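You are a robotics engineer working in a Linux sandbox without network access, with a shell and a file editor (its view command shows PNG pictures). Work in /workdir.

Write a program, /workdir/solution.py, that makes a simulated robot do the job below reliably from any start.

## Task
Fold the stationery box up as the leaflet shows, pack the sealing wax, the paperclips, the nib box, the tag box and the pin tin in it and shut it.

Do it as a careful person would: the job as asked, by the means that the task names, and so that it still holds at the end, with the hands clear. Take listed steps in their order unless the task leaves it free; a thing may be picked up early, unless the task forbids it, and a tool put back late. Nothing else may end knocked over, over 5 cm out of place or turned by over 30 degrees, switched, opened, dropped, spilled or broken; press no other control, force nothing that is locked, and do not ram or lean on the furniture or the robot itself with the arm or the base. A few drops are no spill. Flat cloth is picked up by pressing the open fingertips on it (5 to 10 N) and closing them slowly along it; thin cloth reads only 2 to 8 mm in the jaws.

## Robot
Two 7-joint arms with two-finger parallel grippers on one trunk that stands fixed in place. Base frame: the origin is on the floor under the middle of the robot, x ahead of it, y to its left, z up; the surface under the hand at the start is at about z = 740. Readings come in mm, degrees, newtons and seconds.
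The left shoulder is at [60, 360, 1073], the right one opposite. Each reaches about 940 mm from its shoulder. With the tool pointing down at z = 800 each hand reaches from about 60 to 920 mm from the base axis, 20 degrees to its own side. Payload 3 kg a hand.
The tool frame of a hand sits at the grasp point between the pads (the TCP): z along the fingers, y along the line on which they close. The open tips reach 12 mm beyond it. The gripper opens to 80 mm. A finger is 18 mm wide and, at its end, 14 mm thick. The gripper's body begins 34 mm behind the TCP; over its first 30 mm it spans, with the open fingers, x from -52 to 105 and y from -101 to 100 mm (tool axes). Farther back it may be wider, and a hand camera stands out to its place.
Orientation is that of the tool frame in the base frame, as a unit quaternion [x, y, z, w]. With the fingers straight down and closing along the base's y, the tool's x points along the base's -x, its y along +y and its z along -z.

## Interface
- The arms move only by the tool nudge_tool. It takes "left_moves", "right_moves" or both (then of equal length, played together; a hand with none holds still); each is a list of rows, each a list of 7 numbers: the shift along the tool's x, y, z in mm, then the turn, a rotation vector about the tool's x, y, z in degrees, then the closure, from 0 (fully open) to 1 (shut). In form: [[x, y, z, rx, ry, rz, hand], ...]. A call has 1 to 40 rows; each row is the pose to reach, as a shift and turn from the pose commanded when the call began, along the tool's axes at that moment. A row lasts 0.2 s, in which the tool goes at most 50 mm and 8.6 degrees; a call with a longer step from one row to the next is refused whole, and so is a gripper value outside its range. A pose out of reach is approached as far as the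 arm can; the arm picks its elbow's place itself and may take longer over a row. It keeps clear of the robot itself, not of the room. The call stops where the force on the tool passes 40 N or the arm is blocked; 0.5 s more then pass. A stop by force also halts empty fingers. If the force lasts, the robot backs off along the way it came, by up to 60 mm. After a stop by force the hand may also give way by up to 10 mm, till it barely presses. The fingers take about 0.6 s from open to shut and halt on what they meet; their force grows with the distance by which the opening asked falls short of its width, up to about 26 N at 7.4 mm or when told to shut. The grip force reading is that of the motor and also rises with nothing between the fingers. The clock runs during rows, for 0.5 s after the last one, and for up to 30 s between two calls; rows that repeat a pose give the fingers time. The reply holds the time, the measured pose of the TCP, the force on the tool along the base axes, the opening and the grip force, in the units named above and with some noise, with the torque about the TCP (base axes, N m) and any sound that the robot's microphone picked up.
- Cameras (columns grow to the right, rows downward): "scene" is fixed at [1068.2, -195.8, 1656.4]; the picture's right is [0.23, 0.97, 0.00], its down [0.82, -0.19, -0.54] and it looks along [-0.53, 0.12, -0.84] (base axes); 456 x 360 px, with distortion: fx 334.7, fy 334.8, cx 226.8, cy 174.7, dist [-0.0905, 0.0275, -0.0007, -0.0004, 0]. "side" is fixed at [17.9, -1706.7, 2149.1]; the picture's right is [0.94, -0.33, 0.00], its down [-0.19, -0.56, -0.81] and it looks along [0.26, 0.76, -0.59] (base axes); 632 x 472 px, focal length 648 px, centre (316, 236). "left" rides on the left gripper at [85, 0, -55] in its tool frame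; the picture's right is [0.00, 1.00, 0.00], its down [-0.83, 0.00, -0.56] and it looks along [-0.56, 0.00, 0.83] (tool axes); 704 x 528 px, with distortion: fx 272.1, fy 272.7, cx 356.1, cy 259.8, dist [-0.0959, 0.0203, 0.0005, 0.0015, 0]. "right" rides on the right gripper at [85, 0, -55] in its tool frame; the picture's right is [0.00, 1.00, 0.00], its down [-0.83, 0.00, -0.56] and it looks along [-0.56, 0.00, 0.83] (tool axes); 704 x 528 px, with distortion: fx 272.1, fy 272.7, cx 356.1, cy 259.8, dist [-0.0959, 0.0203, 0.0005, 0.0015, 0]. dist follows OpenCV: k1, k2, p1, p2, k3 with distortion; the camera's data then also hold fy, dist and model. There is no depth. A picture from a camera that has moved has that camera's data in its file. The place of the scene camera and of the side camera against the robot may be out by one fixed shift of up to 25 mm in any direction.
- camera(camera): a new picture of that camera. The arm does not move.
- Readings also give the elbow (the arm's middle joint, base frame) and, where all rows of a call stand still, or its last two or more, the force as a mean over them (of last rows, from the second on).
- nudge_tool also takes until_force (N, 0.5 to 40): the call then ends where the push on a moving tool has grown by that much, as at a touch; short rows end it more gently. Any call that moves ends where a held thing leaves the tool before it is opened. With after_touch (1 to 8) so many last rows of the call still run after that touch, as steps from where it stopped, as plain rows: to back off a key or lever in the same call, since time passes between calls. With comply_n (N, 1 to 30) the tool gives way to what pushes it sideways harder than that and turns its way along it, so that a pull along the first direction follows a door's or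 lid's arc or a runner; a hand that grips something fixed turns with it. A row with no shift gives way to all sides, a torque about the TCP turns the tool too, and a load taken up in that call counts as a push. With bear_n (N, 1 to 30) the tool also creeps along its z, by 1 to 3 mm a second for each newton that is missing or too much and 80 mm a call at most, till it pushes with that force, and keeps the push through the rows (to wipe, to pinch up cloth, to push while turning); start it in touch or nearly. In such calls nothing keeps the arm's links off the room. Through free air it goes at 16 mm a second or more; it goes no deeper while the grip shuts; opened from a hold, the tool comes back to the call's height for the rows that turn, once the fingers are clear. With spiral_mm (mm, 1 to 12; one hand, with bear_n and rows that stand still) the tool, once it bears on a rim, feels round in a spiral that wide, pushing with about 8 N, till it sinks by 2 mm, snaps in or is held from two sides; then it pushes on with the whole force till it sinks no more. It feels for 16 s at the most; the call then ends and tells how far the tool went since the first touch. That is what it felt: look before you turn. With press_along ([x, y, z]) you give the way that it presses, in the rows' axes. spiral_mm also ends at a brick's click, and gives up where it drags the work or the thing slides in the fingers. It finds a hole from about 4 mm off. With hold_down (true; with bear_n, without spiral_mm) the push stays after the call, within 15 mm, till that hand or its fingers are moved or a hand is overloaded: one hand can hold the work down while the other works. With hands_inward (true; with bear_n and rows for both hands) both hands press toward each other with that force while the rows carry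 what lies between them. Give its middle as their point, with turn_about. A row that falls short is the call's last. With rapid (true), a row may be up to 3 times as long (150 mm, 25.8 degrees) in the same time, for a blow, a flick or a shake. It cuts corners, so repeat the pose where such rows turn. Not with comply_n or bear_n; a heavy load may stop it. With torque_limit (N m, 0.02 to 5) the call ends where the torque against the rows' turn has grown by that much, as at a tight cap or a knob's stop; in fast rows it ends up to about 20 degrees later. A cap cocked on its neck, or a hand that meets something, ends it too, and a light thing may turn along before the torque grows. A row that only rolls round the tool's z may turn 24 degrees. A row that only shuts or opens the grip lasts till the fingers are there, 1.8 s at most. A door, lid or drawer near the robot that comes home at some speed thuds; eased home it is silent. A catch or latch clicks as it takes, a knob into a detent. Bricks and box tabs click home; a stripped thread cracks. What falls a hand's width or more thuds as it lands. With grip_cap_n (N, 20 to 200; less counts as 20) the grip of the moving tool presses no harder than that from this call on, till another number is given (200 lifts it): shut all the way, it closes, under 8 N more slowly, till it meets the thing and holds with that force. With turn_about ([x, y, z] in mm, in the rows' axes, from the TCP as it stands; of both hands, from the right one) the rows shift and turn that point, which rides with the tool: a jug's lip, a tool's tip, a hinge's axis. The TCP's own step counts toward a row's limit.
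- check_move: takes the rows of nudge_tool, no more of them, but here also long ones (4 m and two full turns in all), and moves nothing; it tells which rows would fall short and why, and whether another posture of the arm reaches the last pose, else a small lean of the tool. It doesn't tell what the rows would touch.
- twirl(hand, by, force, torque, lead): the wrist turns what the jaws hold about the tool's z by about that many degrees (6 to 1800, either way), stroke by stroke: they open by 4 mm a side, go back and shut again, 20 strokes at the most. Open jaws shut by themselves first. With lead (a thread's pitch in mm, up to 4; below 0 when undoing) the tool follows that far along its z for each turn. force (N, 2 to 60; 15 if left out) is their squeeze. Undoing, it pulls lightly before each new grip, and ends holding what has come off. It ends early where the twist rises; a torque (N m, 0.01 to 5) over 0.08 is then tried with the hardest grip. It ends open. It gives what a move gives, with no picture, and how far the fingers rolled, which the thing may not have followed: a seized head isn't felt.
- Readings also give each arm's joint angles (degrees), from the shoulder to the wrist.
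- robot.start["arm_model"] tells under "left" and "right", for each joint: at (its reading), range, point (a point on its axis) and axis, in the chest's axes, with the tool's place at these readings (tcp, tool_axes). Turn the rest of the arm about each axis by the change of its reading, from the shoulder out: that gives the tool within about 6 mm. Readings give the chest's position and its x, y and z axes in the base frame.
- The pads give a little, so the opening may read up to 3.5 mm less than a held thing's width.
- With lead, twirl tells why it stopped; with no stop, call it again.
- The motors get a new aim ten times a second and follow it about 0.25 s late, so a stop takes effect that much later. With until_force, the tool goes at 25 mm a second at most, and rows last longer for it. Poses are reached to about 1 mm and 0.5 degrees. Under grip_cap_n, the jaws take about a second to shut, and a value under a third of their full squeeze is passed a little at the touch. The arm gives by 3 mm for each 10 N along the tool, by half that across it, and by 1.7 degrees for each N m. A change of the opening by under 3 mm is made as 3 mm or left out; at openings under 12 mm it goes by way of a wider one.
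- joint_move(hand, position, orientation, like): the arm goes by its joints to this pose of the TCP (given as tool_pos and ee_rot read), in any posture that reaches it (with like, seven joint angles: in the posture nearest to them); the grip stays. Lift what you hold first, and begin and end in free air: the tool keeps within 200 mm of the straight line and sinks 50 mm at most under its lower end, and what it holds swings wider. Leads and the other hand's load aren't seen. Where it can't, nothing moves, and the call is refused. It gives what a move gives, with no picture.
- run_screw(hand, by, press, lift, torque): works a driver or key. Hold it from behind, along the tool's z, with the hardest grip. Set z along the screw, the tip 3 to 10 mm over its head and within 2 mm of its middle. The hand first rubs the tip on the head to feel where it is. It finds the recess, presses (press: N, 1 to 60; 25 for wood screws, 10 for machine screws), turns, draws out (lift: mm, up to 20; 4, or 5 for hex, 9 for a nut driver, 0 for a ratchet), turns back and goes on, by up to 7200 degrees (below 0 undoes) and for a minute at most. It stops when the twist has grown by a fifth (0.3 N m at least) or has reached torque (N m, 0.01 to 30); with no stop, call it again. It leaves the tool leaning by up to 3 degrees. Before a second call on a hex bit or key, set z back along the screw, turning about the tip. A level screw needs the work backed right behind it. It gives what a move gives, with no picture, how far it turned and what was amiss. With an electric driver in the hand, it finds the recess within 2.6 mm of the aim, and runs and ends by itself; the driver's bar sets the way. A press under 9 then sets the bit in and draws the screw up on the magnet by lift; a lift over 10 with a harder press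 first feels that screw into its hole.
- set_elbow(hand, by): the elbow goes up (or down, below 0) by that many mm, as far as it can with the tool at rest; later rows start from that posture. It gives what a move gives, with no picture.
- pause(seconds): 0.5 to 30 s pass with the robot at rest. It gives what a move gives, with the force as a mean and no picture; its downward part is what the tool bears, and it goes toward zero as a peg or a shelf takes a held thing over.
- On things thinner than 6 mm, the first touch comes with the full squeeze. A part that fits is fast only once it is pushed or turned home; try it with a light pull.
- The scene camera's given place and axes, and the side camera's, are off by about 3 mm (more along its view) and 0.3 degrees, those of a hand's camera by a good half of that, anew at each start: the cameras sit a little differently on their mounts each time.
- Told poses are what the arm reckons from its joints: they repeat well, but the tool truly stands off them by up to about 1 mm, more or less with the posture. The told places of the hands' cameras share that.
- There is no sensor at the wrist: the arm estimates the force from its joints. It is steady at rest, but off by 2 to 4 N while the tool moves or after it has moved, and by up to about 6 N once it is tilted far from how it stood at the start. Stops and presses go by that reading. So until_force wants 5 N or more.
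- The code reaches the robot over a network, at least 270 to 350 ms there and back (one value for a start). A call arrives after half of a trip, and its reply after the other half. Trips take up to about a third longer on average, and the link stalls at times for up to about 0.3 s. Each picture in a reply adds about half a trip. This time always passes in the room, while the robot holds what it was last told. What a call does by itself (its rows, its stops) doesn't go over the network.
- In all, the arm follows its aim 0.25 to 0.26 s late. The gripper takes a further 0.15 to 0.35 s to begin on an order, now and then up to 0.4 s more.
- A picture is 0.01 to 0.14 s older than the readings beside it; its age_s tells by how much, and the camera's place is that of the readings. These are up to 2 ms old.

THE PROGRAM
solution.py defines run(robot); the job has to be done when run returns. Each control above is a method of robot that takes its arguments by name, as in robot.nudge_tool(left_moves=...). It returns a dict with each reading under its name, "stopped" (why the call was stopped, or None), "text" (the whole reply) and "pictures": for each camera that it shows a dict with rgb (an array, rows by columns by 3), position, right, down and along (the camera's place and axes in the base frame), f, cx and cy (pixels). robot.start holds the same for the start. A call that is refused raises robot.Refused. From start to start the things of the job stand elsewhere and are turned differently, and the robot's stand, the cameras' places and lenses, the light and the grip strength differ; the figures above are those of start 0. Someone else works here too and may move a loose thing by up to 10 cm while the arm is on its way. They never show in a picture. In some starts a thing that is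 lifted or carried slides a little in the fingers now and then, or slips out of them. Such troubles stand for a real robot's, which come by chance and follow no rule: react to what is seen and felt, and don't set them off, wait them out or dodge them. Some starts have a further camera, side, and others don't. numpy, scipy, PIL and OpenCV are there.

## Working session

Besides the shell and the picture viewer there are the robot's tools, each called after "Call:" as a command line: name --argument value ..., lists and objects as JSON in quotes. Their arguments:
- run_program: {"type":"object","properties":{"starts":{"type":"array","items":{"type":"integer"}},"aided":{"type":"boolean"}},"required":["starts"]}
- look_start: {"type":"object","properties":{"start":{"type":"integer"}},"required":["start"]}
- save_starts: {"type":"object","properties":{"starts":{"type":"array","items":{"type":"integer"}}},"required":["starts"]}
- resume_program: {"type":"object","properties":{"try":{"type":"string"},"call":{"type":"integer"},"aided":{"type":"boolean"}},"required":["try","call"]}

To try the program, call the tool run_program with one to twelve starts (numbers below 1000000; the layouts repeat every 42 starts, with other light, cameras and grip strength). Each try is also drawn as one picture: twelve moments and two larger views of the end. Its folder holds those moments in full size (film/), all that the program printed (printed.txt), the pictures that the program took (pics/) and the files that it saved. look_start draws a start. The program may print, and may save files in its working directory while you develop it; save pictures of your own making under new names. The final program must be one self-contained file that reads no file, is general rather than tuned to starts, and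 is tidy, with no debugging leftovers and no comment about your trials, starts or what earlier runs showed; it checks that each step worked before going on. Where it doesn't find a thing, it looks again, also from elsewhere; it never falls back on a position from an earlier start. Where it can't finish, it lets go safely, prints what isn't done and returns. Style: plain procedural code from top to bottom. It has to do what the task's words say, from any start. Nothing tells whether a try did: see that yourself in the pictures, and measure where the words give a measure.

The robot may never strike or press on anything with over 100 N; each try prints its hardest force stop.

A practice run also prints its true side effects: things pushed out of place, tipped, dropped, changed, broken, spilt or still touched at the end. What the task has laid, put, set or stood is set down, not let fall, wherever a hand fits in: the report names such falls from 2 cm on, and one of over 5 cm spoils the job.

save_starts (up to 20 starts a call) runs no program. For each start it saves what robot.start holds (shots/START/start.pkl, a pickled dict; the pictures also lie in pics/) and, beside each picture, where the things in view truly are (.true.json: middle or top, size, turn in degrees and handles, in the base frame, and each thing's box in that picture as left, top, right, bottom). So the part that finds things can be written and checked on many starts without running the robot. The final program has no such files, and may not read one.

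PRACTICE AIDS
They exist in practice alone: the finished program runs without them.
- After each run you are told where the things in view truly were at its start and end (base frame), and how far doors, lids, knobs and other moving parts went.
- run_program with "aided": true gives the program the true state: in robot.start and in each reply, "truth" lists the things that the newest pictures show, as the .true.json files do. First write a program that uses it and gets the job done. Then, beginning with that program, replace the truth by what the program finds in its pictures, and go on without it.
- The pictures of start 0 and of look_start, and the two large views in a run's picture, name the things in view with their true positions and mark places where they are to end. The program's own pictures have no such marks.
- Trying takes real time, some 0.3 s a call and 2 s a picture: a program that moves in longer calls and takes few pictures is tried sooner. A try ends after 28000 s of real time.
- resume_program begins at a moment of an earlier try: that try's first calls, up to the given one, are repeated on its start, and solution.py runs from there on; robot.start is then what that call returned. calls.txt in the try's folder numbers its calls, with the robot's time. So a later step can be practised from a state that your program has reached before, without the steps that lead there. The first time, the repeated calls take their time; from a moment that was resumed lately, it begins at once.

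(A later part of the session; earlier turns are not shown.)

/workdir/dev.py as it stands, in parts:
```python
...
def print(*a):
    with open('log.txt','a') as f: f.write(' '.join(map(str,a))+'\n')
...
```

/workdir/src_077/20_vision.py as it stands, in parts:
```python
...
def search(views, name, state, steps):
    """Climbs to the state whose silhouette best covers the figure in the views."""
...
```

```bash
cd /workdir; cat > lifts3.py <<'EOF'
import sys,glob,re,collections
rows=[]
for pat in sys.argv[1].split(','):
  for d in sorted(glob.glob('/workdir/runs/'+pat)):
    try: A=open(d+'/log.txt').read().split('\n')
    except OSError: continue
    L=[l for l in A if re.match(r'  \d',l)]
    g=lambda l:re.search(r'\[(\S+) (\S+) (\S+)\] F\[ *(\S+) +(\S+) +(\S+)\].*\|(.*)',l)
    for i,l in enumerate(L):
        if 'lift_edge>reach_edge' in L[i-1] and '>lift_edge' in l:
            p,a0,a,b=g(L[i-1]),g(l),g(L[i+1]),g(L[i+2]); F=lambda m:max(abs(int(m[4])),abs(int(m[5])))
            x,y=float(a[1]),float(a[2]); kind='front' if y<-150 else 'flap' if y>300 else 'wing' if y>200 else 'side'
            ang=max([float(w.split('=')[1]) for w in b[7].split() if '=' in w]+[0])
            stop=any('lift_edge>wait' in L[i+k] for k in (1,2,3))
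            rows.append((kind,d[-12:],float(p[3]),int(p[6]),float(a[3]),F(a0),F(a),int(a[6]),F(b),ang,stop))
if __name__=='__main__':
  for kind in ('side','wing','flap','front'):
    R=[r for r in rows if r[0]==kind]; bad=[r for r in R if r[9]<20 or r[10]]
    print(kind,len(R),'bad',len(bad),'F hist ok',sorted(collections.Counter(r[6] for r in R if r[9]>=20).items()))
    for r in bad: print('   ',r[1:])
    if len(sys.argv)>2: print([r[2:10] for r in R])
EOF
```

```text
(no output)
```

Call:
run_program --starts '[229,241,169,126,226,153,159,138,252,256,260,264]' --aided true

```text
start 229: the program ran to its end; ended at 1173 s after 495 calls; force stops 0; side effects: none; picture: runs/106_start229/film.png
truly, at the start (base frame, mm): stationery box middle [538.0, 103.0, 741.0], turned -148.0 degrees; sealing wax middle [459.0, -236.0, 749.0], turned 155.0 degrees; stationery box inside top [539.0, 102.0, 743.0], turned -148.0 degrees; paperclips middle [653.0, -477.0, 750.0], turned -116.0 degrees; nib box middle [564.0, 382.0, 749.0], turned -99.0 degrees; tag box middle [438.0, 386.0, 749.0], turned -154.0 degrees; pin tin middle [454.0, -364.0, 750.0], turned 80.0 degrees; stationery box right lid wing middle [556.0, -133.0, 741.0], turned to 0.0 degrees (shut 90.0, open 0.0); stationery box wall top middle [468.0, 216.0, 741.0], turned to -0.0 degrees (shut 90.0, open 0.0); stationery box inner wall middle [453.0, 239.0, 741.0], turned to 0.0 degrees (shut 90.0, open 0.0); stationery box front wall middle [482.0, 193.0, 741.0], turned to -0.0 degrees (shut 90.0, open 0.0); stationery box left front ear middle [583.0, 259.0, 741.0], turned to -0.0 degrees (shut 90.0, open 0.0); stationery box lid flap middle [699.0, -152.0, 741.0], turned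 to 0.0 degrees (shut 90.0, open 0.0); stationery box lid middle [648.0, -71.0, 741.0], turned to 0.0 degrees (shut 90.0, open 0.0); stationery box left side middle [641.0, 168.0, 741.0], turned to 0.0 degrees (shut 90.0, open 0.0); stationery box right back ear middle [493.0, -50.0, 741.0], turned to 0.0 degrees (shut 90.0, open 0.0)
truly, at the end (base frame, mm): stationery box middle [579.0, 70.0, 741.0], turned -179.0 degrees; sealing wax middle [542.0, 65.0, 752.0], turned -179.0 degrees; stationery box inside top [579.0, 68.0, 743.0], turned -179.0 degrees; paperclips middle [543.0, 112.0, 753.0], turned 0.0 degrees; nib box middle [544.0, 23.0, 752.0], turned -179.0 degrees; tag box middle [624.0, 42.0, 752.0], turned 91.0 degrees; pin tin middle [621.0, 109.0, 753.0], turned 111.0 degrees; stationery box wall top middle [578.0, 148.0, 790.0], turned to 79.9 degrees (shut 90.0, open 0.0); stationery box front wall middle [578.0, 151.0, 766.0], turned to 89.5 degrees (shut 90.0, open 0.0); stationery box right front ear middle [511.0, 147.0, 766.0], turned to 89.6 degrees (shut 90.0, open 0.0); stationery box inner wall middle [578.0, 144.0, 767.0], turned to 99.1 degrees (shut 90.0, open 0.0); stationery box lid flap middle [578.0, 141.0, 763.0], turned to 87.2 degrees (shut 90.0, open 0.0); stationery box left front ear middle [646.0, 149.0, 766.0], turned to 89.6 degrees (shut 90.0, open 0.0); stationery box lid middle [579.0, 64.0, 786.0], turned to 92.9 degrees (shut 90.0, open 0.0); stationery box right lid wing middle [487.0, 66.0, 768.0], turned to 89.8 degrees (shut 90.0, open 0.0); stationery box right side middle [482.0, 69.0, 766.0], turned to 89.9 degrees (shut 90.0, open 0.0)
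truly, parts that move: stationery box right lid wing turns from 90 (shut) to 0 (open) degrees: 0 at the start, 0 to 158.4 on the way, 89.8 at the end; stationery box wall top turns from 90 (shut) to 0 (open) degrees: -0 at the start, -0.1 to 97.7 on the way, 79.9 at the end; stationery box inner wall turns from 90 (shut) to 0 (open) degrees: 0 at the start, 0 to 113.3 on the way, 99.1 at the end; stationery box front wall turns from 90 (shut) to 0 (open) degrees: -0 at the start, -0 to 90.6 on the way, 89.5 at the end; stationery box left front ear turns from 90 (shut) to 0 (open) degrees: -0 at the start, -37 to 150.5 on the way, 89.6 at the end; stationery box lid flap turns from 90 (shut) to 0 (open) degrees: 0 at the start, 0 to 134.9 on the way, 87.2 at the end; stationery box lid turns from 90 (shut) to 0 (open) degrees: 0 at the start, 0 to 92.9 on the way, 92.9 at the end; stationery box left side turns from 90 (shut) to 0 (open) degrees: 0 at the start, 0 to 148.9 on the way, 88.8 at the end

start 241: the program ran to its end; ended at 1555 s after 733 calls; force stops 0; side effects: none; picture: runs/106_start241/film.png
truly, at the start (base frame, mm): stationery box middle [651.0, 188.0, 741.0], turned 17.0 degrees; sealing wax middle [679.0, -73.0, 749.0], turned -175.0 degrees; stationery box inside top [650.0, 190.0, 743.0], turned 17.0 degrees; paperclips middle [658.0, -276.0, 750.0], turned -33.0 degrees; nib box middle [526.0, 644.0, 749.0], turned 95.0 degrees; tag box middle [806.0, 616.0, 749.0], turned -107.0 degrees; pin tin middle [707.0, -153.0, 750.0], turned 166.0 degrees; stationery box left lid wing middle [484.0, 356.0, 741.0], turned to 0.0 degrees (shut 90.0, open 0.0); stationery box lid middle [591.0, 385.0, 741.0], turned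 to 0.0 degrees (shut 90.0, open 0.0); stationery box inner wall middle [698.0, 35.0, 741.0], turned to 0.0 degrees (shut 90.0, open 0.0); stationery box left back ear middle [505.0, 253.0, 741.0], turned to 0.0 degrees (shut 90.0, open 0.0); stationery box lid flap middle [563.0, 477.0, 741.0], turned to 0.0 degrees (shut 90.0, open 0.0); stationery box back wall middle [620.0, 289.0, 741.0], turned to -0.0 degrees (shut 90.0, open 0.0); stationery box wall top middle [690.0, 61.0, 741.0], turned to -0.0 degrees (shut 90.0, open 0.0); stationery box left front ear middle [567.0, 50.0, 741.0], turned to -0.0 degrees (shut 90.0, open 0.0); stationery box front wall middle [682.0, 87.0, 741.0], turned to -0.0 degrees (shut 90.0, open 0.0)
truly, at the end (base frame, mm): stationery box middle [663.0, -74.0, 741.0], turned -1.0 degrees; sealing wax middle [626.0, -72.0, 752.0], turned 180.0 degrees; stationery box inside top [663.0, -72.0, 743.0], turned -1.0 degrees; paperclips middle [630.0, -26.0, 753.0], turned 0.0 degrees; nib box middle [626.0, -117.0, 752.0], turned -1.0 degrees; tag box middle [707.0, -102.0, 752.0], turned -90.0 degrees; pin tin middle [707.0, -31.0, 753.0], turned -145.0 degrees; stationery box left front ear middle [595.0, -152.0, 765.0], turned to 89.6 degrees (shut 90.0, open 0.0); stationery box wall top middle [662.0, -153.0, 790.0], turned to 80.0 degrees (shut 90.0, open 0.0); stationery box lid flap middle [662.0, -144.0, 773.0], turned to 88.0 degrees (shut 90.0, open 0.0); stationery box front wall middle [662.0, -156.0, 766.0], turned to 89.5 degrees (shut 90.0, open 0.0); stationery box inner wall middle [662.0, -149.0, 767.0], turned to 99.1 degrees (shut 90.0, open 0.0); stationery box left lid wing middle [571.0, -70.0, 773.0], turned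 to 89.8 degrees (shut 90.0, open 0.0); stationery box left side middle [566.0, -73.0, 766.0], turned to 90.1 degrees (shut 90.0, open 0.0); stationery box lid middle [663.0, -67.0, 791.0], turned to 91.4 degrees (shut 90.0, open 0.0); stationery box right front ear middle [729.0, -153.0, 766.0], turned to 89.6 degrees (shut 90.0, open 0.0)
truly, parts that move: stationery box left lid wing turns from 90 (shut) to 0 (open) degrees: 0 at the start, 0 to 159.4 on the way, 89.8 at the end; stationery box lid turns from 90 (shut) to 0 (open) degrees: 0 at the start, 0 to 92 on the way, 91.4 at the end; stationery box inner wall turns from 90 (shut) to 0 (open) degrees: 0 at the start, 0 to 111.7 on the way, 99.1 at the end; stationery box left back ear turns from 90 (shut) to 0 (open) degrees: 0 at the start, -29.9 to 146.1 on the way, 86.1 at the end; stationery box lid flap turns from 90 (shut) to 0 (open) degrees: 0 at the start, 0 to 136 on the way, 88 at the end; stationery box back wall turns from 90 (shut) to 0 (open) degrees: -0 at the start, -0.1 to 90.5 on the way, 87.3 at the end; stationery box wall top turns from 90 (shut) to 0 (open) degrees: -0 at the start, -0.1 to 98.5 on the way, 80 at the end; stationery box left front ear turns from 90 (shut) to 0 (open) degrees: -0 at the start, -26.3 to 151.2 on the way, 89.6 at the end

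start 169: the program ran to its end; ended at 1206 s after 529 calls; force stops 0; side effects: none; picture: runs/106_start169/film.png
truly, at the start (base frame, mm): stationery box middle [680.0, 249.0, 741.0], turned 123.0 degrees; sealing wax middle [653.0, -181.0, 749.0], turned -36.0 degrees; stationery box inside top [679.0, 248.0, 743.0], turned 123.0 degrees; paperclips middle [540.0, -266.0, 750.0], turned 150.0 degrees; nib box middle [599.0, 535.0, 749.0], turned -177.0 degrees; tag box middle [812.0, 535.0, 749.0], turned -45.0 degrees; pin tin middle [738.0, -335.0, 750.0], turned 60.0 degrees; stationery box left lid wing middle [565.0, 42.0, 741.0], turned to 0.0 degrees (shut 90.0, open 0.0); stationery box left back ear middle [658.0, 91.0, 741.0], turned to 0.0 degrees (shut 90.0, open 0.0); stationery box right side middle [614.0, 350.0, 741.0], turned to 0.0 degrees (shut 90.0, open 0.0); stationery box right back ear middle [526.0, 293.0, 741.0], turned to 0.0 degrees (shut 90.0, open 0.0); stationery box back wall middle [592.0, 191.0, 741.0], turned to -0.0 degrees (shut 90.0, open 0.0); stationery box lid flap middle [427.0, 84.0, 741.0], turned to -0.0 degrees (shut 90.0, open 0.0); stationery box lid middle [507.0, 137.0, 741.0], turned to -0.0 degrees (shut 90.0, open 0.0); stationery box right front ear middle [705.0, 409.0, 741.0], turned to -0.0 degrees (shut 90.0, open 0.0); stationery box right lid wing middle [445.0, 227.0, 741.0], turned to 0.0 degrees (shut 90.0, open 0.0)
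truly, at the end (base frame, mm): stationery box middle [610.0, 71.0, 741.0], turned 180.0 degrees; sealing wax middle [575.0, 67.0, 752.0], turned 0.0 degrees; stationery box inside top [610.0, 69.0, 743.0], turned 180.0 degrees; paperclips middle [576.0, 114.0, 753.0], turned -180.0 degrees; nib box middle [573.0, 25.0, 752.0], turned 179.0 degrees; tag box middle [655.0, 43.0, 752.0], turned -91.0 degrees; pin tin middle [654.0, 110.0, 753.0], turned 100.0 degrees; stationery box wall top middle [610.0, 149.0, 790.0], turned to 79.8 degrees (shut 90.0, open 0.0); stationery box right front ear middle [543.0, 149.0, 766.0], turned to 89.6 degrees (shut 90.0, open 0.0); stationery box lid flap middle [610.0, 141.0, 770.0], turned to 87.1 degrees (shut 90.0, open 0.0); stationery box front wall middle [610.0, 153.0, 766.0], turned to 89.5 degrees (shut 90.0, open 0.0); stationery box inner wall middle [610.0, 146.0, 767.0], turned to 99.2 degrees (shut 90.0, open 0.0); stationery box lid middle [610.0, 64.0, 790.0], turned to 92.6 degrees (shut 90.0, open 0.0); stationery box right lid wing middle [518.0, 67.0, 771.0], turned to 90.0 degrees (shut 90.0, open 0.0); stationery box left front ear middle [678.0, 149.0, 766.0], turned to 89.6 degrees (shut 90.0, open 0.0); stationery box right side middle [514.0, 71.0, 766.0], turned to 89.6 degrees (shut 90.0, open 0.0)
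truly, parts that move: stationery box left lid wing turns from 90 (shut) to 0 (open) degrees: 0 at the start, 0 to 159.4 on the way, 93.8 at the end; stationery box left back ear turns from 90 (shut) to 0 (open) degrees: 0 at the start, -29.5 to 145.9 on the way, 85.5 at the end; stationery box right side turns from 90 (shut) to 0 (open) degrees: 0 at the start, 0 to 147.9 on the way, 89.6 at the end; stationery box right back ear turns from 90 (shut) to 0 (open) degrees: 0 at the start, -33.3 to 145.5 on the way, 85.4 at the end; stationery box back wall turns from 90 (shut) to 0 (open) degrees: -0 at the start, -0.5 to 90.5 on the way, 87.4 at the end; stationery box lid flap turns from 90 (shut) to 0 (open) degrees: -0 at the start, -0 to 133.9 on the way, 87.1 at the end; stationery box lid turns from 90 (shut) to 0 (open) degrees: -0 at the start, -0.4 to 92.6 on the way, 92.6 at the end; stationery box right front ear turns from 90 (shut) to 0 (open) degrees: -0 at the start, -27.8 to 146.7 on the way, 89.6 at the end

start 126: the program ran to its end; ended at 1070 s after 479 calls; force stops 0; side effects: none; picture: runs/106_start126/film.png
truly, at the start (base frame, mm): stationery box middle [556.0, -35.0, 741.0], turned -8.0 degrees; sealing wax middle [571.0, -381.0, 749.0], turned -118.0 degrees; stationery box inside top [556.0, -33.0, 743.0], turned -8.0 degrees; paperclips middle [728.0, -227.0, 750.0], turned -100.0 degrees; nib box middle [554.0, 385.0, 749.0], turned 87.0 degrees; tag box middle [782.0, 302.0, 749.0], turned -51.0 degrees; pin tin middle [695.0, -416.0, 750.0], turned -120.0 degrees; stationery box left lid wing middle [477.0, 188.0, 741.0], turned to 0.0 degrees (shut 90.0, open 0.0); stationery box inner wall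 middle [532.0, -193.0, 741.0], turned to 0.0 degrees (shut 90.0, open 0.0); stationery box wall top middle [536.0, -166.0, 741.0], turned to -0.0 degrees (shut 90.0, open 0.0); stationery box lid middle [586.0, 169.0, 741.0], turned to 0.0 degrees (shut 90.0, open 0.0); stationery box lid flap middle [599.0, 264.0, 741.0], turned to 0.0 degrees (shut 90.0, open 0.0); stationery box front wall middle [540.0, -139.0, 741.0], turned to -0.0 degrees (shut 90.0, open 0.0); stationery box left back ear middle [452.0, 87.0, 741.0], turned to 0.0 degrees (shut 90.0, open 0.0); stationery box left front ear middle [421.0, -124.0, 741.0], turned to -0.0 degrees (shut 90.0, open 0.0); stationery box back wall middle [571.0, 70.0, 741.0], turned to -0.0 degrees (shut 90.0, open 0.0)
truly, at the end (base frame, mm): stationery box middle [561.0, -76.0, 741.0], turned 1.0 degrees; sealing wax middle [525.0, -76.0, 752.0], turned -179.0 degrees; stationery box inside top [561.0, -74.0, 743.0], turned 1.0 degrees; paperclips middle [527.0, -32.0, 753.0], turned 3.0 degrees; nib box middle [527.0, -119.0, 752.0], turned 1.0 degrees; tag box middle [606.0, -99.0, 752.0], turned -88.0 degrees; pin tin middle [604.0, -32.0, 753.0], turned -78.0 degrees; stationery box wall top middle [563.0, -154.0, 790.0], turned to 80.4 degrees (shut 90.0, open 0.0); stationery box lid flap middle [563.0, -146.0, 773.0], turned to 87.8 degrees (shut 90.0, open 0.0); stationery box front wall middle [563.0, -157.0, 766.0], turned to 89.5 degrees (shut 90.0, open 0.0); stationery box inner wall middle [563.0, -150.0, 767.0], turned to 98.6 degrees (shut 90.0, open 0.0); stationery box left front ear middle [496.0, -156.0, 766.0], turned to 89.6 degrees (shut 90.0, open 0.0); stationery box right front ear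 middle [630.0, -152.0, 766.0], turned to 89.6 degrees (shut 90.0, open 0.0); stationery box lid middle [561.0, -68.0, 791.0], turned to 91.7 degrees (shut 90.0, open 0.0); stationery box left lid wing middle [469.0, -74.0, 772.0], turned to 89.7 degrees (shut 90.0, open 0.0); stationery box left side middle [465.0, -78.0, 766.0], turned to 89.9 degrees (shut 90.0, open 0.0)
truly, parts that move: stationery box left lid wing turns from 90 (shut) to 0 (open) degrees: 0 at the start, 0 to 156.7 on the way, 89.7 at the end; stationery box inner wall turns from 90 (shut) to 0 (open) degrees: 0 at the start, 0 to 109.8 on the way, 98.6 at the end; stationery box wall top turns from 90 (shut) to 0 (open) degrees: -0 at the start, -0.1 to 98.4 on the way, 80.4 at the end; stationery box lid turns from 90 (shut) to 0 (open) degrees: 0 at the start, 0 to 91.9 on the way, 91.7 at the end; stationery box lid flap turns from 90 (shut) to 0 (open) degrees: 0 at the start, 0 to 136.6 on the way, 87.8 at the end; stationery box front wall turns from 90 (shut) to 0 (open) degrees: -0 at the start, -0 to 90.5 on the way, 89.5 at the end; stationery box left back ear turns from 90 (shut) to 0 (open) degrees: 0 at the start, -29.9 to 144.5 on the way, 85.7 at the end; stationery box left front ear turns from 90 (shut) to 0 (open) degrees: -0 at the start, -25.5 to 147.6 on the way, 89.6 at the end

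start 226: the program ran to its end; ended at 1472 s after 711 calls; force stops 0; side effects: none; picture: runs/106_start226/film.png
truly, at the start (base frame, mm): stationery box middle [671.0, 16.0, 741.0], turned 34.0 degrees; sealing wax middle [604.0, -256.0, 749.0], turned -28.0 degrees; stationery box inside top [670.0, 17.0, 743.0], turned 34.0 degrees; paperclips middle [765.0, -215.0, 750.0], turned -136.0 degrees; nib box middle [553.0, 460.0, 749.0], turned -23.0 degrees; tag box middle [812.0, 426.0, 749.0], turned 121.0 degrees; pin tin middle [573.0, -407.0, 750.0], turned -109.0 degrees; stationery box right lid wing middle [647.0, 251.0, 741.0], turned to 0.0 degrees (shut 90.0, open 0.0); stationery box lid middle [557.0, 187.0, 741.0], turned to 0.0 degrees (shut 90.0, open 0.0); stationery box lid flap middle [503.0, 267.0, 741.0], turned to 0.0 degrees (shut 90.0, open 0.0); stationery box right back ear middle [713.0, 170.0, 741.0], turned to 0.0 degrees (shut 90.0, open 0.0); stationery box back wall middle [612.0, 104.0, 741.0], turned to -0.0 degrees (shut 90.0, open 0.0); stationery box left front ear middle [630.0, -141.0, 741.0], turned to -0.0 degrees (shut 90.0, open 0.0); stationery box left lid wing middle [463.0, 129.0, 741.0], turned to 0.0 degrees (shut 90.0, open 0.0); stationery box left side middle [570.0, -51.0, 741.0], turned to 0.0 degrees (shut 90.0, open 0.0); stationery box left back ear middle [512.0, 36.0, 741.0], turned to 0.0 degrees (shut 90.0, open 0.0)
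truly, at the end (base frame, mm): stationery box middle [616.0, -69.0, 741.0], turned 0.0 degrees; sealing wax middle [580.0, -70.0, 752.0], turned 0.0 degrees; stationery box inside top [616.0, -67.0, 743.0], turned 0.0 degrees; paperclips middle [580.0, -25.0, 753.0], turned -179.0 degrees; nib box middle [580.0, -113.0, 752.0], turned 0.0 degrees; tag box middle [661.0, -95.0, 752.0], turned 90.0 degrees; pin tin middle [657.0, -27.0, 753.0], turned -68.0 degrees; stationery box wall top middle [616.0, -148.0, 790.0], turned to 79.7 degrees (shut 90.0, open 0.0); stationery box left front ear middle [549.0, -148.0, 766.0], turned to 89.6 degrees (shut 90.0, open 0.0); stationery box lid flap middle [616.0, -139.0, 772.0], turned to 87.7 degrees (shut 90.0, open 0.0); stationery box front wall middle [616.0, -151.0, 766.0], turned to 89.5 degrees (shut 90.0, open 0.0); stationery box inner wall middle [616.0, -144.0, 767.0], turned to 99.3 degrees (shut 90.0, open 0.0); stationery box lid middle [616.0, -62.0, 791.0], turned to 91.8 degrees (shut 90.0, open 0.0); stationery box left lid wing middle [524.0, -66.0, 772.0], turned to 90.0 degrees (shut 90.0, open 0.0); stationery box left side middle [519.0, -70.0, 766.0], turned to 90.0 degrees (shut 90.0, open 0.0); stationery box right front ear middle [684.0, -147.0, 766.0], turned to 89.6 degrees (shut 90.0, open 0.0)
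truly, parts that move: stationery box right lid wing turns from 90 (shut) to 0 (open) degrees: 0 at the start, 0 to 156.4 on the way, 91.9 at the end; stationery box lid turns from 90 (shut) to 0 (open) degrees: 0 at the start, 0 to 91.9 on the way, 91.8 at the end; stationery box lid flap turns from 90 (shut) to 0 (open) degrees: 0 at the start, 0 to 135.4 on the way, 87.7 at the end; stationery box right back ear turns from 90 (shut) to 0 (open) degrees: 0 at the start, -41 to 149.5 on the way, 87.5 at the end; stationery box back wall turns from 90 (shut) to 0 (open) degrees: -0 at the start, -0.1 to 90.5 on the way, 87.3 at the end; stationery box left front ear turns from 90 (shut) to 0 (open) degrees: -0 at the start, -24.4 to 148.2 on the way, 89.6 at the end; stationery box left lid wing turns from 90 (shut) to 0 (open) degrees: 0 at the start, 0 to 156.7 on the way, 90 at the end; stationery box left side turns from 90 (shut) to 0 (open) degrees: 0 at the start, 0 to 146.7 on the way, 90 at the end

start 153: the program ran to its end; ended at 1122 s after 480 calls; force stops 0; side effects: none; picture: runs/106_start153/film.png
truly, at the start (base frame, mm): stationery box middle [626.0, 100.0, 741.0], turned 15.0 degrees; sealing wax middle [694.0, -182.0, 749.0], turned -9.0 degrees; stationery box inside top [626.0, 102.0, 743.0], turned 15.0 degrees; paperclips middle [813.0, -211.0, 750.0], turned 41.0 degrees; nib box middle [529.0, 474.0, 749.0], turned 44.0 degrees; tag box middle [802.0, 449.0, 749.0], turned -159.0 degrees; pin tin middle [640.0, -337.0, 750.0], turned -80.0 degrees; stationery box inner wall middle [668.0, -54.0, 741.0], turned to 0.0 degrees (shut 90.0, open 0.0); stationery box wall top middle [661.0, -29.0, 741.0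], turned to -0.0 degrees (shut 90.0, open 0.0); stationery box front wall middle [654.0, -2.0, 741.0], turned to -0.0 degrees (shut 90.0, open 0.0); stationery box left front ear middle [538.0, -35.0, 741.0], turned to -0.0 degrees (shut 90.0, open 0.0); stationery box left lid wing middle [466.0, 274.0, 741.0], turned to 0.0 degrees (shut 90.0, open 0.0); stationery box left back ear middle [483.0, 171.0, 741.0], turned to 0.0 degrees (shut 90.0, open 0.0); stationery box right front ear middle [771.0, 27.0, 741.0], turned to -0.0 degrees (shut 90.0, open 0.0); stationery box lid middle [573.0, 299.0, 741.0], turned to 0.0 degrees (shut 90.0, open 0.0); stationery box back wall middle [599.0, 202.0, 741.0], turned to -0.0 degrees (shut 90.0, open 0.0)
truly, at the end (base frame, mm): stationery box middle [603.0, -72.0, 741.0], turned 7.0 degrees; stationery box inside top [602.0, -70.0, 743.0], turned 7.0 degrees; tag box middle [649.0, -94.0, 752.0], turned 97.0 degrees; pin tin middle [638.0, -22.0, 753.0], turned -32.0 degrees; stationery box wall top middle [613.0, -150.0, 790.0], turned to 80.2 degrees (shut 90.0, open 0.0); stationery box left front ear middle [546.0, -158.0, 766.0], turned to 89.6 degrees (shut 90.0, open 0.0); stationery box lid flap middle [612.0, -141.0, 770.0], turned to 87.0 degrees (shut 90.0, open 0.0); stationery box front wall middle [613.0, -153.0, 766.0], turned to 89.5 degrees (shut 90.0, open 0.0); stationery box inner wall middle [612.0, -146.0, 767.0], turned to 98.8 degrees (shut 90.0, open 0.0); stationery box lid middle [602.0, -65.0, 789.0], turned to 92.6 degrees (shut 90.0, open 0.0); stationery box left lid wing middle [511.0, -80.0, 771.0], turned to 89.7 degrees (shut 90.0, open 0.0); stationery box left side middle [507.0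, -84.0, 766.0], turned to 89.9 degrees (shut 90.0, open 0.0); stationery box right front ear middle [680.0, -141.0, 766.0], turned to 89.6 degrees (shut 90.0, open 0.0); stationery box right lid wing middle [692.0, -56.0, 771.0], turned to 93.5 degrees (shut 90.0, open 0.0); stationery box back wall middle [592.0, 10.0, 766.0], turned to 87.4 degrees (shut 90.0, open 0.0); stationery box left back ear middle [523.0, -3.0, 766.0], turned to 89.4 degrees (shut 90.0, open 0.0)
truly, parts that move: stationery box inner wall turns from 90 (shut) to 0 (open) degrees: 0 at the start, 0 to 109.5 on the way, 98.8 at the end; stationery box wall top turns from 90 (shut) to 0 (open) degrees: -0 at the start, -0.1 to 98.6 on the way, 80.2 at the end; stationery box front wall turns from 90 (shut) to 0 (open) degrees: -0 at the start, -0 to 90.6 on the way, 89.5 at the end; stationery box left front ear turns from 90 (shut) to 0 (open) degrees: -0 at the start, -27.6 to 149 on the way, 89.6 at the end; stationery box left lid wing turns from 90 (shut) to 0 (open) degrees: 0 at the start, 0 to 157.7 on the way, 89.7 at the end; stationery box left back ear turns from 90 (shut) to 0 (open) degrees: 0 at the start, -32.8 to 148.5 on the way, 89.4 at the end; stationery box right front ear turns from 90 (shut) to 0 (open) degrees: -0 at the start, -39.9 to 150.1 on the way, 89.6 at the end; stationery box lid turns from 90 (shut) to 0 (open) degrees: 0 at the start, -1.2 to 92.6 on the way, 92.6 at the end

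start 159: the program ran to its end; ended at 1089 s after 465 calls; force stops 0; side effects: none; picture: runs/106_start159/film.png
truly, at the start (base frame, mm): stationery box middle [603.0, -66.0, 741.0], turned 19.0 degrees; sealing wax middle [758.0, -380.0, 749.0], turned -82.0 degrees; stationery box inside top [602.0, -64.0, 743.0], turned 19.0 degrees; paperclips middle [649.0, -345.0, 750.0], turned -101.0 degrees; nib box middle [726.0, 255.0, 749.0], turned -147.0 degrees; tag box middle [548.0, 380.0, 749.0], turned -8.0 degrees; pin tin middle [540.0, -301.0, 750.0], turned -167.0 degrees; stationery box left front ear middle [525.0, -207.0, 741.0], turned to -0.0 degrees (shut 90.0, open 0.0); stationery box inner wall middle [656.0, -217.0, 741.0], turned to 0.0 degrees (shut 90.0, open 0.0); stationery box lid middle [535.0, 129.0, 741.0], turned to 0.0 degrees (shut 90.0, open 0.0); stationery box lid flap middle [503.0, 220.0, 741.0], turned to 0.0 degrees (shut 90.0, open 0.0); stationery box wall top middle [647.0, -191.0, 741.0], turned to -0.0 degrees (shut 90.0, open 0.0); stationery box right lid wing middle [638.0, 168.0, 741.0], turned to 0.0 degrees (shut 90.0, open 0.0); stationery box front wall middle [638.0, -166.0, 741.0], turned to -0.0 degrees (shut 90.0, open 0.0); stationery box left lid wing middle [430.0, 95.0, 741.0], turned to 0.0 degrees (shut 90.0, open 0.0); stationery box back wall middle [568.0, 34.0, 741.0], turned to -0.0 degrees (shut 90.0, open 0.0)
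truly, at the end (base frame, mm): stationery box middle [567.0, -69.0, 741.0], turned 1.0 degrees; sealing wax middle [531.0, -68.0, 752.0], turned -179.0 degrees; stationery box inside top [567.0, -67.0, 743.0], turned 1.0 degrees; paperclips middle [531.0, -27.0, 753.0], turned 1.0 degrees; tag box middle [611.0, -93.0, 752.0], turned -88.0 degrees; pin tin middle [608.0, -27.0, 753.0], turned -126.0 degrees; stationery box wall top middle [568.0, -147.0, 790.0], turned to 80.0 degrees (shut 90.0, open 0.0); stationery box front wall middle [568.0, -151.0, 766.0], turned to 89.5 degrees (shut 90.0, open 0.0); stationery box inner wall middle [568.0, -143.0, 767.0], turned to 99.0 degrees (shut 90.0, open 0.0); stationery box left front ear middle [501.0, -148.0, 765.0], turned to 89.6 degrees (shut 90.0, open 0.0); stationery box lid flap middle [568.0, -139.0, 763.0], turned to 86.3 degrees (shut 90.0, open 0.0); stationery box right front ear middle [635.0, -146.0, 766.0], turned to 89.6 degrees (shut 90.0, open 0.0); stationery box lid middle [566.0, -63.0, 786.0], turned to 93.7 degrees (shut 90.0, open 0.0); stationery box left lid wing middle [474.0, -67.0, 768.0], turned to 89.8 degrees (shut 90.0, open 0.0); stationery box left side middle [470.0, -70.0, 766.0], turned to 90.1 degrees (shut 90.0, open 0.0); stationery box right lid wing middle [657.0, -63.0, 768.0], turned to 93.3 degrees (shut 90.0, open 0.0)
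truly, parts that move: stationery box left front ear turns from 90 (shut) to 0 (open) degrees: -0 at the start, -25.6 to 146.5 on the way, 89.6 at the end; stationery box inner wall turns from 90 (shut) to 0 (open) degrees: 0 at the start, 0 to 112.1 on the way, 99 at the end; stationery box lid turns from 90 (shut) to 0 (open) degrees: 0 at the start, 0 to 93.7 on the way, 93.7 at the end; stationery box lid flap turns from 90 (shut) to 0 (open) degrees: 0 at the start, 0 to 135.8 on the way, 86.3 at the end; stationery box wall top turns from 90 (shut) to 0 (open) degrees: -0 at the start, -0.1 to 97.5 on the way, 80 at the end; stationery box right lid wing turns from 90 (shut) to 0 (open) degrees: 0 at the start, 0 to 158.5 on the way, 93.3 at the end; stationery box front wall turns from 90 (shut) to 0 (open) degrees: -0 at the start, -0 to 90.5 on the way, 89.5 at the end; stationery box left lid wing turns from 90 (shut) to 0 (open) degrees: 0 at the start, 0 to 158.8 on the way, 89.8 at the end

start 138: the program ran to its end; ended at 1095 s after 471 calls; force stops 0; side effects: none; picture: runs/106_start138/film.png
truly, at the start (base frame, mm): stationery box middle [602.0, -35.0, 741.0], turned 25.0 degrees; sealing wax middle [653.0, -352.0, 749.0], turned -84.0 degrees; stationery box inside top [601.0, -34.0, 743.0], turned 25.0 degrees; paperclips middle [451.0, -242.0, 750.0], turned -28.0 degrees; nib box middle [741.0, 333.0, 749.0], turned -87.0 degrees; tag box middle [657.0, 363.0, 749.0], turned 70.0 degrees; pin tin middle [465.0, -340.0, 750.0], turned 112.0 degrees; stationery box right lid wing middle [612.0, 201.0, 741.0], turned to 0.0 degrees (shut 90.0, open 0.0); stationery box right back ear middle [665.0, 111.0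, 741.0], turned to 0.0 degrees (shut 90.0, open 0.0); stationery box lid middle [513.0, 151.0, 741.0], turned to -0.0 degrees (shut 90.0, open 0.0); stationery box left front ear middle [539.0, -184.0, 741.0], turned to -0.0 degrees (shut 90.0, open 0.0); stationery box lid flap middle [472.0, 238.0, 741.0], turned to 0.0 degrees (shut 90.0, open 0.0); stationery box back wall middle [556.0, 60.0, 741.0], turned to -0.0 degrees (shut 90.0, open 0.0); stationery box inner wall middle [670.0, -180.0, 741.0], turned to -0.0 degrees (shut 90.0, open 0.0); stationery box wall top middle [658.0, -156.0, 741.0], turned to -0.0 degrees (shut 90.0, open 0.0); stationery box right side middle [711.0, 16.0, 741.0], turned to 0.0 degrees (shut 90.0, open 0.0)
truly, at the end (base frame, mm): stationery box middle [585.0, -75.0, 741.0], turned -3.0 degrees; sealing wax middle [548.0, -73.0, 752.0], turned 177.0 degrees; stationery box inside top [585.0, -73.0, 743.0], turned -3.0 degrees; paperclips middle [554.0, -28.0, 753.0], turned -3.0 degrees; nib box middle [548.0, -116.0, 752.0], turned 177.0 degrees; tag box middle [628.0, -103.0, 752.0], turned 87.0 degrees; pin tin middle [630.0, -35.0, 753.0], turned 159.0 degrees; stationery box wall top middle [581.0, -153.0, 790.0], turned to 79.9 degrees (shut 90.0, open 0.0); stationery box lid flap middle [581.0, -145.0, 774.0], turned to 88.2 degrees (shut 90.0, open 0.0); stationery box front wall middle [581.0, -156.0, 766.0], turned to 89.5 degrees (shut 90.0, open 0.0); stationery box left front ear middle [514.0, -149.0, 765.0], turned to 89.6 degrees (shut 90.0, open 0.0); stationery box inner wall middle [581.0, -149.0, 767.0], turned to 99.1 degrees (shut 90.0, open 0.0); stationery box lid middle [586.0, -67.0, 792.0],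 turned to 91.2 degrees (shut 90.0, open 0.0); stationery box right front ear middle [648.0, -157.0, 766.0], turned to 89.6 degrees (shut 90.0, open 0.0); stationery box left lid wing middle [494.0, -66.0, 773.0], turned to 90.2 degrees (shut 90.0, open 0.0); stationery box left side middle [489.0, -69.0, 766.0], turned to 90.1 degrees (shut 90.0, open 0.0)
truly, parts that move: stationery box right lid wing turns from 90 (shut) to 0 (open) degrees: 0 at the start, 0 to 157.8 on the way, 92.8 at the end; stationery box right back ear turns from 90 (shut) to 0 (open) degrees: 0 at the start, -41.4 to 148.5 on the way, 86.8 at the end; stationery box lid turns from 90 (shut) to 0 (open) degrees: -0 at the start, -0 to 91.9 on the way, 91.2 at the end; stationery box left front ear turns from 90 (shut) to 0 (open) degrees: -0 at the start, -25.5 to 146.1 on the way, 89.6 at the end; stationery box lid flap turns from 90 (shut) to 0 (open) degrees: 0 at the start, 0 to 137.3 on the way, 88.2 at the end; stationery box back wall turns from 90 (shut) to 0 (open) degrees: -0 at the start, -0 to 90.5 on the way, 87.3 at the end; stationery box inner wall turns from 90 (shut) to 0 (open) degrees: -0 at the start, -0 to 112.5 on the way, 99.1 at the end; stationery box wall top turns from 90 (shut) to 0 (open) degrees: -0 at the start, -0.1 to 97.2 on the way, 79.9 at the end

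start 252: the program ran to its end; ended at 1066 s after 465 calls; force stops 0; side effects: none; picture: runs/106_start252/film.png
truly, at the start (base frame, mm): stationery box middle [556.0, -35.0, 741.0], turned -8.0 degrees; sealing wax middle [571.0, -381.0, 749.0], turned -118.0 degrees; stationery box inside top [556.0, -33.0, 743.0], turned -8.0 degrees; paperclips middle [728.0, -227.0, 750.0], turned -100.0 degrees; nib box middle [554.0, 385.0, 749.0], turned 87.0 degrees; tag box middle [782.0, 302.0, 749.0], turned -51.0 degrees; pin tin middle [695.0, -416.0, 750.0], turned -120.0 degrees; stationery box left back ear middle [452.0, 87.0, 741.0], turned to 0.0 degrees (shut 90.0, open 0.0); stationery box back wall middle [571.0, 70.0, 741.0], turned to -0.0 degrees (shut 90.0, open 0.0); stationery box left lid wing middle [477.0, 188.0, 741.0], turned to 0.0 degrees (shut 90.0, open 0.0); stationery box lid middle [586.0, 169.0, 741.0], turned to 0.0 degrees (shut 90.0, open 0.0); stationery box left side middle [436.0, -17.0, 741.0], turned to 0.0 degrees (shut 90.0, open 0.0); stationery box inner wall middle [532.0, -193.0, 741.0], turned to 0.0 degrees (shut 90.0, open 0.0); stationery box lid flap middle [599.0, 264.0, 741.0], turned to 0.0 degrees (shut 90.0, open 0.0); stationery box wall top middle [536.0, -166.0, 741.0], turned to -0.0 degrees (shut 90.0, open 0.0); stationery box right back ear middle [690.0, 52.0, 741.0], turned to 0.0 degrees (shut 90.0, open 0.0)
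truly, at the end (base frame, mm): stationery box middle [555.0, -72.0, 741.0], turned 1.0 degrees; sealing wax middle [519.0, -73.0, 752.0], turned -179.0 degrees; stationery box inside top [555.0, -70.0, 743.0], turned 1.0 degrees; paperclips middle [520.0, -26.0, 753.0], turned 2.0 degrees; nib box middle [519.0, -116.0, 752.0], turned 1.0 degrees; tag box middle [599.0, -97.0, 752.0], turned -89.0 degrees; pin tin middle [597.0, -29.0, 753.0], turned -78.0 degrees; stationery box wall top middle [557.0, -150.0, 790.0], turned to 79.8 degrees (shut 90.0, open 0.0); stationery box front wall middle [557.0, -154.0, 766.0], turned to 89.5 degrees (shut 90.0, open 0.0); stationery box inner wall middle [556.0, -147.0, 767.0], turned to 99.2 degrees (shut 90.0, open 0.0); stationery box lid flap middle [556.0, -142.0, 765.0], turned to 85.6 degrees (shut 90.0, open 0.0); stationery box left front ear middle [489.0, -152.0, 766.0], turned to 89.6 degrees (shut 90.0, open 0.0); stationery box right front ear middle [624.0, -149.0, 766.0], turned to 89.6 degrees (shut 90.0, open 0.0); stationery box lid middle [554.0, -65.0, 787.0], turned to 94.1 degrees (shut 90.0, open 0.0); stationery box left lid wing middle [462.0, -70.0, 769.0], turned to 89.8 degrees (shut 90.0, open 0.0); stationery box left side middle [458.0, -74.0, 766.0], turned to 89.9 degrees (shut 90.0, open 0.0)
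truly, parts that move: stationery box left back ear turns from 90 (shut) to 0 (open) degrees: 0 at the start, -30.2 to 146.2 on the way, 85.7 at the end; stationery box back wall turns from 90 (shut) to 0 (open) degrees: -0 at the start, -0.1 to 90.2 on the way, 87.5 at the end; stationery box left lid wing turns from 90 (shut) to 0 (open) degrees: 0 at the start, 0 to 156.6 on the way, 89.8 at the end; stationery box lid turns from 90 (shut) to 0 (open) degrees: 0 at the start, -1.2 to 94.1 on the way, 94.1 at the end; stationery box left side turns from 90 (shut) to 0 (open) degrees: 0 at the start, 0 to 147.2 on the way, 89.9 at the end; stationery box inner wall turns from 90 (shut) to 0 (open) degrees: 0 at the start, -0.4 to 111.2 on the way, 99.2 at the end; stationery box lid flap turns from 90 (shut) to 0 (open) degrees: 0 at the start, 0 to 135 on the way, 85.6 at the end; stationery box wall top turns from 90 (shut) to 0 (open) degrees: -0 at the start, -0.1 to 98.5 on the way, 79.8 at the end

start 256: the program ran to its end; ended at 1054 s after 461 calls; force stops 0; side effects: none; picture: runs/106_start256/film.png
truly, at the start (base frame, mm): stationery box middle [555.0, -100.0, 741.0], turned -10.0 degrees; sealing wax middle [614.0, -404.0, 749.0], turned 78.0 degrees; stationery box inside top [555.0, -99.0, 743.0], turned -10.0 degrees; paperclips middle [508.0, -334.0, 750.0], turned -104.0 degrees; nib box middle [540.0, 356.0, 749.0], turned -110.0 degrees; tag box middle [705.0, 324.0, 749.0], turned 107.0 degrees; pin tin middle [679.0, -314.0, 750.0], turned 120.0 degrees; stationery box inner wall middle [527.0, -258.0, 741.0], turned to 0.0 degrees (shut 90.0, open 0.0); stationery box wall top middle [532.0, -231.0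, 741.0], turned to -0.0 degrees (shut 90.0, open 0.0); stationery box lid flap middle [608.0, 197.0, 741.0], turned to 0.0 degrees (shut 90.0, open 0.0); stationery box right front ear middle [655.0, -227.0, 741.0], turned to -0.0 degrees (shut 90.0, open 0.0); stationery box front wall middle [537.0, -204.0, 741.0], turned to -0.0 degrees (shut 90.0, open 0.0); stationery box lid middle [591.0, 103.0, 741.0], turned to 0.0 degrees (shut 90.0, open 0.0); stationery box right lid wing middle [701.0, 86.0, 741.0], turned to 0.0 degrees (shut 90.0, open 0.0); stationery box left lid wing middle [483.0, 125.0, 741.0], turned to 0.0 degrees (shut 90.0, open 0.0); stationery box back wall middle [574.0, 4.0, 741.0], turned to -0.0 degrees (shut 90.0, open 0.0)
truly, at the end (base frame, mm): stationery box middle [572.0, -69.0, 741.0], turned -2.0 degrees; sealing wax middle [535.0, -68.0, 752.0], turned -2.0 degrees; stationery box inside top [572.0, -67.0, 743.0], turned -2.0 degrees; paperclips middle [540.0, -24.0, 753.0], turned -2.0 degrees; nib box middle [535.0, -111.0, 752.0], turned 178.0 degrees; tag box middle [616.0, -97.0, 752.0], turned 87.0 degrees; pin tin middle [615.0, -31.0, 753.0], turned 158.0 degrees; stationery box wall top middle [569.0, -148.0, 790.0], turned to 79.9 degrees (shut 90.0, open 0.0); stationery box lid flap middle [569.0, -139.0, 771.0], turned to 87.5 degrees (shut 90.0, open 0.0); stationery box front wall middle [569.0, -151.0, 766.0], turned to 89.5 degrees (shut 90.0, open 0.0); stationery box inner wall middle [569.0, -144.0, 767.0], turned to 99.1 degrees (shut 90.0, open 0.0); stationery box left front ear middle [502.0, -145.0, 766.0], turned to 89.6 degrees (shut 90.0, open 0.0); stationery box right front ear middle [637.0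, -150.0, 766.0], turned to 89.6 degrees (shut 90.0, open 0.0); stationery box lid middle [572.0, -62.0, 790.0], turned to 92.1 degrees (shut 90.0, open 0.0); stationery box left lid wing middle [480.0, -62.0, 772.0], turned to 89.6 degrees (shut 90.0, open 0.0); stationery box left side middle [476.0, -66.0, 766.0], turned to 89.9 degrees (shut 90.0, open 0.0)
truly, parts that move: stationery box inner wall turns from 90 (shut) to 0 (open) degrees: 0 at the start, 0 to 111.6 on the way, 99.1 at the end; stationery box wall top turns from 90 (shut) to 0 (open) degrees: -0 at the start, -0.1 to 98.3 on the way, 79.9 at the end; stationery box lid flap turns from 90 (shut) to 0 (open) degrees: 0 at the start, 0 to 136.6 on the way, 87.5 at the end; stationery box right front ear turns from 90 (shut) to 0 (open) degrees: -0 at the start, -39.4 to 149.7 on the way, 89.6 at the end; stationery box front wall turns from 90 (shut) to 0 (open) degrees: -0 at the start, -0 to 90.6 on the way, 89.5 at the end; stationery box lid turns from 90 (shut) to 0 (open) degrees: 0 at the start, 0 to 92.1 on the way, 92.1 at the end; stationery box right lid wing turns from 90 (shut) to 0 (open) degrees: 0 at the start, 0 to 157.5 on the way, 92.6 at the end; stationery box left lid wing turns from 90 (shut) to 0 (open) degrees: 0 at the start, 0 to 158.6 on the way, 89.6 at the end

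start 260: the program ran to its end; ended at 1160 s after 501 calls; force stops 0; side effects: none; picture: runs/106_start260/film.png
truly, at the start (base frame, mm): stationery box middle [644.0, 79.0, 741.0], turned 4.0 degrees; sealing wax middle [705.0, -262.0, 749.0], turned -74.0 degrees; stationery box inside top [644.0, 81.0, 743.0], turned 4.0 degrees; paperclips middle [606.0, -188.0, 750.0], turned -55.0 degrees; nib box middle [560.0, 553.0, 749.0], turned -146.0 degrees; tag box middle [607.0, 480.0, 749.0], turned 13.0 degrees; pin tin middle [484.0, -167.0, 750.0], turned 159.0 degrees; stationery box left front ear middle [531.0, -36.0, 741.0], turned to -0.0 degrees (shut 90.0, open 0.0); stationery box inner wall middle [655.0, -80.0, 741.0], turned to 0.0 degrees (shut 90.0, open 0.0); stationery box wall top middle [653.0, -54.0, 741.0], turned to -0.0 degrees (shut 90.0, open 0.0); stationery box front wall middle [651.0, -26.0, 741.0], turned to -0.0 degrees (shut 90.0, open 0.0); stationery box left side middle [524.0, 71.0, 741.0], turned to 0.0 degrees (shut 90.0, open 0.0); stationery box left lid wing middle [520.0, 281.0, 741.0], turned to 0.0 degrees (shut 90.0, open 0.0); stationery box left back ear middle [517.0, 176.0, 741.0], turned to 0.0 degrees (shut 90.0, open 0.0); stationery box lid middle [630.0, 285.0, 741.0], turned to 0.0 degrees (shut 90.0, open 0.0); stationery box lid flap middle [624.0, 381.0, 741.0], turned to 0.0 degrees (shut 90.0, open 0.0)
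truly, at the end (base frame, mm): stationery box middle [569.0, -74.0, 741.0], turned -4.0 degrees; stationery box inside top [569.0, -72.0, 743.0], turned -4.0 degrees; nib box middle [530.0, -113.0, 752.0], turned 176.0 degrees; tag box middle [611.0, -101.0, 752.0], turned -94.0 degrees; pin tin middle [614.0, -33.0, 753.0], turned -165.0 degrees; stationery box wall top middle [564.0, -152.0, 790.0], turned to 79.9 degrees (shut 90.0, open 0.0); stationery box lid flap middle [565.0, -144.0, 773.0], turned to 87.9 degrees (shut 90.0, open 0.0); stationery box front wall middle [564.0, -155.0, 766.0], turned to 89.5 degrees (shut 90.0, open 0.0); stationery box inner wall middle [565.0, -148.0, 767.0], turned to 99.1 degrees (shut 90.0, open 0.0); stationery box left front ear middle [497.0, -148.0, 766.0], turned to 89.6 degrees (shut 90.0, open 0.0); stationery box lid middle [570.0, -67.0, 791.0], turned to 91.6 degrees (shut 90.0, open 0.0); stationery box left lid wing middle [478.0, -64.0, 773.0], turned to 90.1 degrees (shut 90.0, open 0.0); stationery box left side middle [473.0, -68.0, 766.0], turned to 90.0 degrees (shut 90.0, open 0.0); stationery box right lid wing middle [660.0, -76.0, 773.0], turned to 94.7 degrees (shut 90.0, open 0.0); stationery box right side middle [666.0, -80.0, 766.0], turned to 89.5 degrees (shut 90.0, open 0.0); stationery box back wall middle [574.0, 9.0, 766.0], turned to 87.3 degrees (shut 90.0, open 0.0)
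truly, parts that move: stationery box left front ear turns from 90 (shut) to 0 (open) degrees: -0 at the start, -25 to 147.5 on the way, 89.6 at the end; stationery box inner wall turns from 90 (shut) to 0 (open) degrees: 0 at the start, -0.3 to 111 on the way, 99.1 at the end; stationery box wall top turns from 90 (shut) to 0 (open) degrees: -0 at the start, -0.1 to 98.4 on the way, 79.9 at the end; stationery box front wall turns from 90 (shut) to 0 (open) degrees: -0 at the start, -0 to 90.5 on the way, 89.5 at the end; stationery box left side turns from 90 (shut) to 0 (open) degrees: 0 at the start, 0 to 147.1 on the way, 90 at the end; stationery box left lid wing turns from 90 (shut) to 0 (open) degrees: 0 at the start, 0 to 157.8 on the way, 90.1 at the end; stationery box left back ear turns from 90 (shut) to 0 (open) degrees: 0 at the start, -29.6 to 146.7 on the way, 86.1 at the end; stationery box lid turns from 90 (shut) to 0 (open) degrees: 0 at the start, 0 to 92 on the way, 91.6 at the end

start 264: the program ran to its end; ended at 1050 s after 453 calls; force stops 0; side effects: none; picture: runs/106_start264/film.png
truly, at the start (base frame, mm): stationery box middle [602.0, -35.0, 741.0], turned 25.0 degrees; sealing wax middle [653.0, -352.0, 749.0], turned -84.0 degrees; stationery box inside top [601.0, -34.0, 743.0], turned 25.0 degrees; paperclips middle [451.0, -242.0, 750.0], turned -28.0 degrees; nib box middle [741.0, 333.0, 749.0], turned -87.0 degrees; tag box middle [657.0, 363.0, 749.0], turned 70.0 degrees; pin tin middle [465.0, -340.0, 750.0], turned 112.0 degrees; stationery box left front ear middle [539.0, -184.0, 741.0], turned to -0.0 degrees (shut 90.0, open 0.0); stationery box right lid wing middle [612.0,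 201.0, 741.0], turned to 0.0 degrees (shut 90.0, open 0.0); stationery box inner wall middle [670.0, -180.0, 741.0], turned to -0.0 degrees (shut 90.0, open 0.0); stationery box lid flap middle [472.0, 238.0, 741.0], turned to 0.0 degrees (shut 90.0, open 0.0); stationery box wall top middle [658.0, -156.0, 741.0], turned to -0.0 degrees (shut 90.0, open 0.0); stationery box lid middle [513.0, 151.0, 741.0], turned to -0.0 degrees (shut 90.0, open 0.0); stationery box front wall middle [647.0, -131.0, 741.0], turned to -0.0 degrees (shut 90.0, open 0.0); stationery box right back ear middle [665.0, 111.0, 741.0], turned to 0.0 degrees (shut 90.0, open 0.0); stationery box back wall middle [556.0, 60.0, 741.0], turned to -0.0 degrees (shut 90.0, open 0.0)
truly, at the end (base frame, mm): stationery box middle [581.0, -69.0, 741.0], turned -3.0 degrees; sealing wax middle [545.0, -66.0, 752.0], turned 177.0 degrees; stationery box inside top [581.0, -67.0, 743.0], turned -3.0 degrees; paperclips middle [550.0, -20.0, 753.0], turned -3.0 degrees; nib box middle [542.0, -108.0, 752.0], turned 177.0 degrees; tag box middle [624.0, -95.0, 752.0], turned 87.0 degrees; pin tin middle [626.0, -28.0, 753.0], turned 148.0 degrees; stationery box wall top middle [577.0, -147.0, 790.0], turned to 80.1 degrees (shut 90.0, open 0.0); stationery box lid flap middle [577.0, -139.0, 772.0], turned to 87.6 degrees (shut 90.0, open 0.0); stationery box front wall middle [576.0, -150.0, 766.0], turned to 89.5 degrees (shut 90.0, open 0.0); stationery box inner wall middle [577.0, -143.0, 767.0], turned to 98.9 degrees (shut 90.0, open 0.0); stationery box left front ear middle [509.0, -143.0, 766.0], turned to 89.6 degrees (shut 90.0, open 0.0); stationery box right front ear middle [644.0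, -151.0, 766.0], turned to 89.6 degrees (shut 90.0, open 0.0); stationery box lid middle [582.0, -61.0, 790.0], turned to 91.9 degrees (shut 90.0, open 0.0); stationery box left lid wing middle [490.0, -59.0, 772.0], turned to 89.8 degrees (shut 90.0, open 0.0); stationery box left side middle [485.0, -63.0, 766.0], turned to 89.9 degrees (shut 90.0, open 0.0)
truly, parts that move: stationery box left front ear turns from 90 (shut) to 0 (open) degrees: -0 at the start, -23.6 to 146.8 on the way, 89.6 at the end; stationery box right lid wing turns from 90 (shut) to 0 (open) degrees: 0 at the start, 0 to 160.3 on the way, 94.3 at the end; stationery box inner wall turns from 90 (shut) to 0 (open) degrees: -0 at the start, -0 to 110.2 on the way, 98.9 at the end; stationery box lid flap turns from 90 (shut) to 0 (open) degrees: 0 at the start, 0 to 135.2 on the way, 87.6 at the end; stationery box wall top turns from 90 (shut) to 0 (open) degrees: -0 at the start, -0.1 to 97.7 on the way, 80.1 at the end; stationery box lid turns from 90 (shut) to 0 (open) degrees: -0 at the start, -0 to 92 on the way, 91.9 at the end; stationery box front wall turns from 90 (shut) to 0 (open) degrees: -0 at the start, -0 to 90.5 on the way, 89.5 at the end; stationery box right back ear turns from 90 (shut) to 0 (open) degrees: 0 at the start, -43.8 to 150.6 on the way, 88.4 at the end
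```

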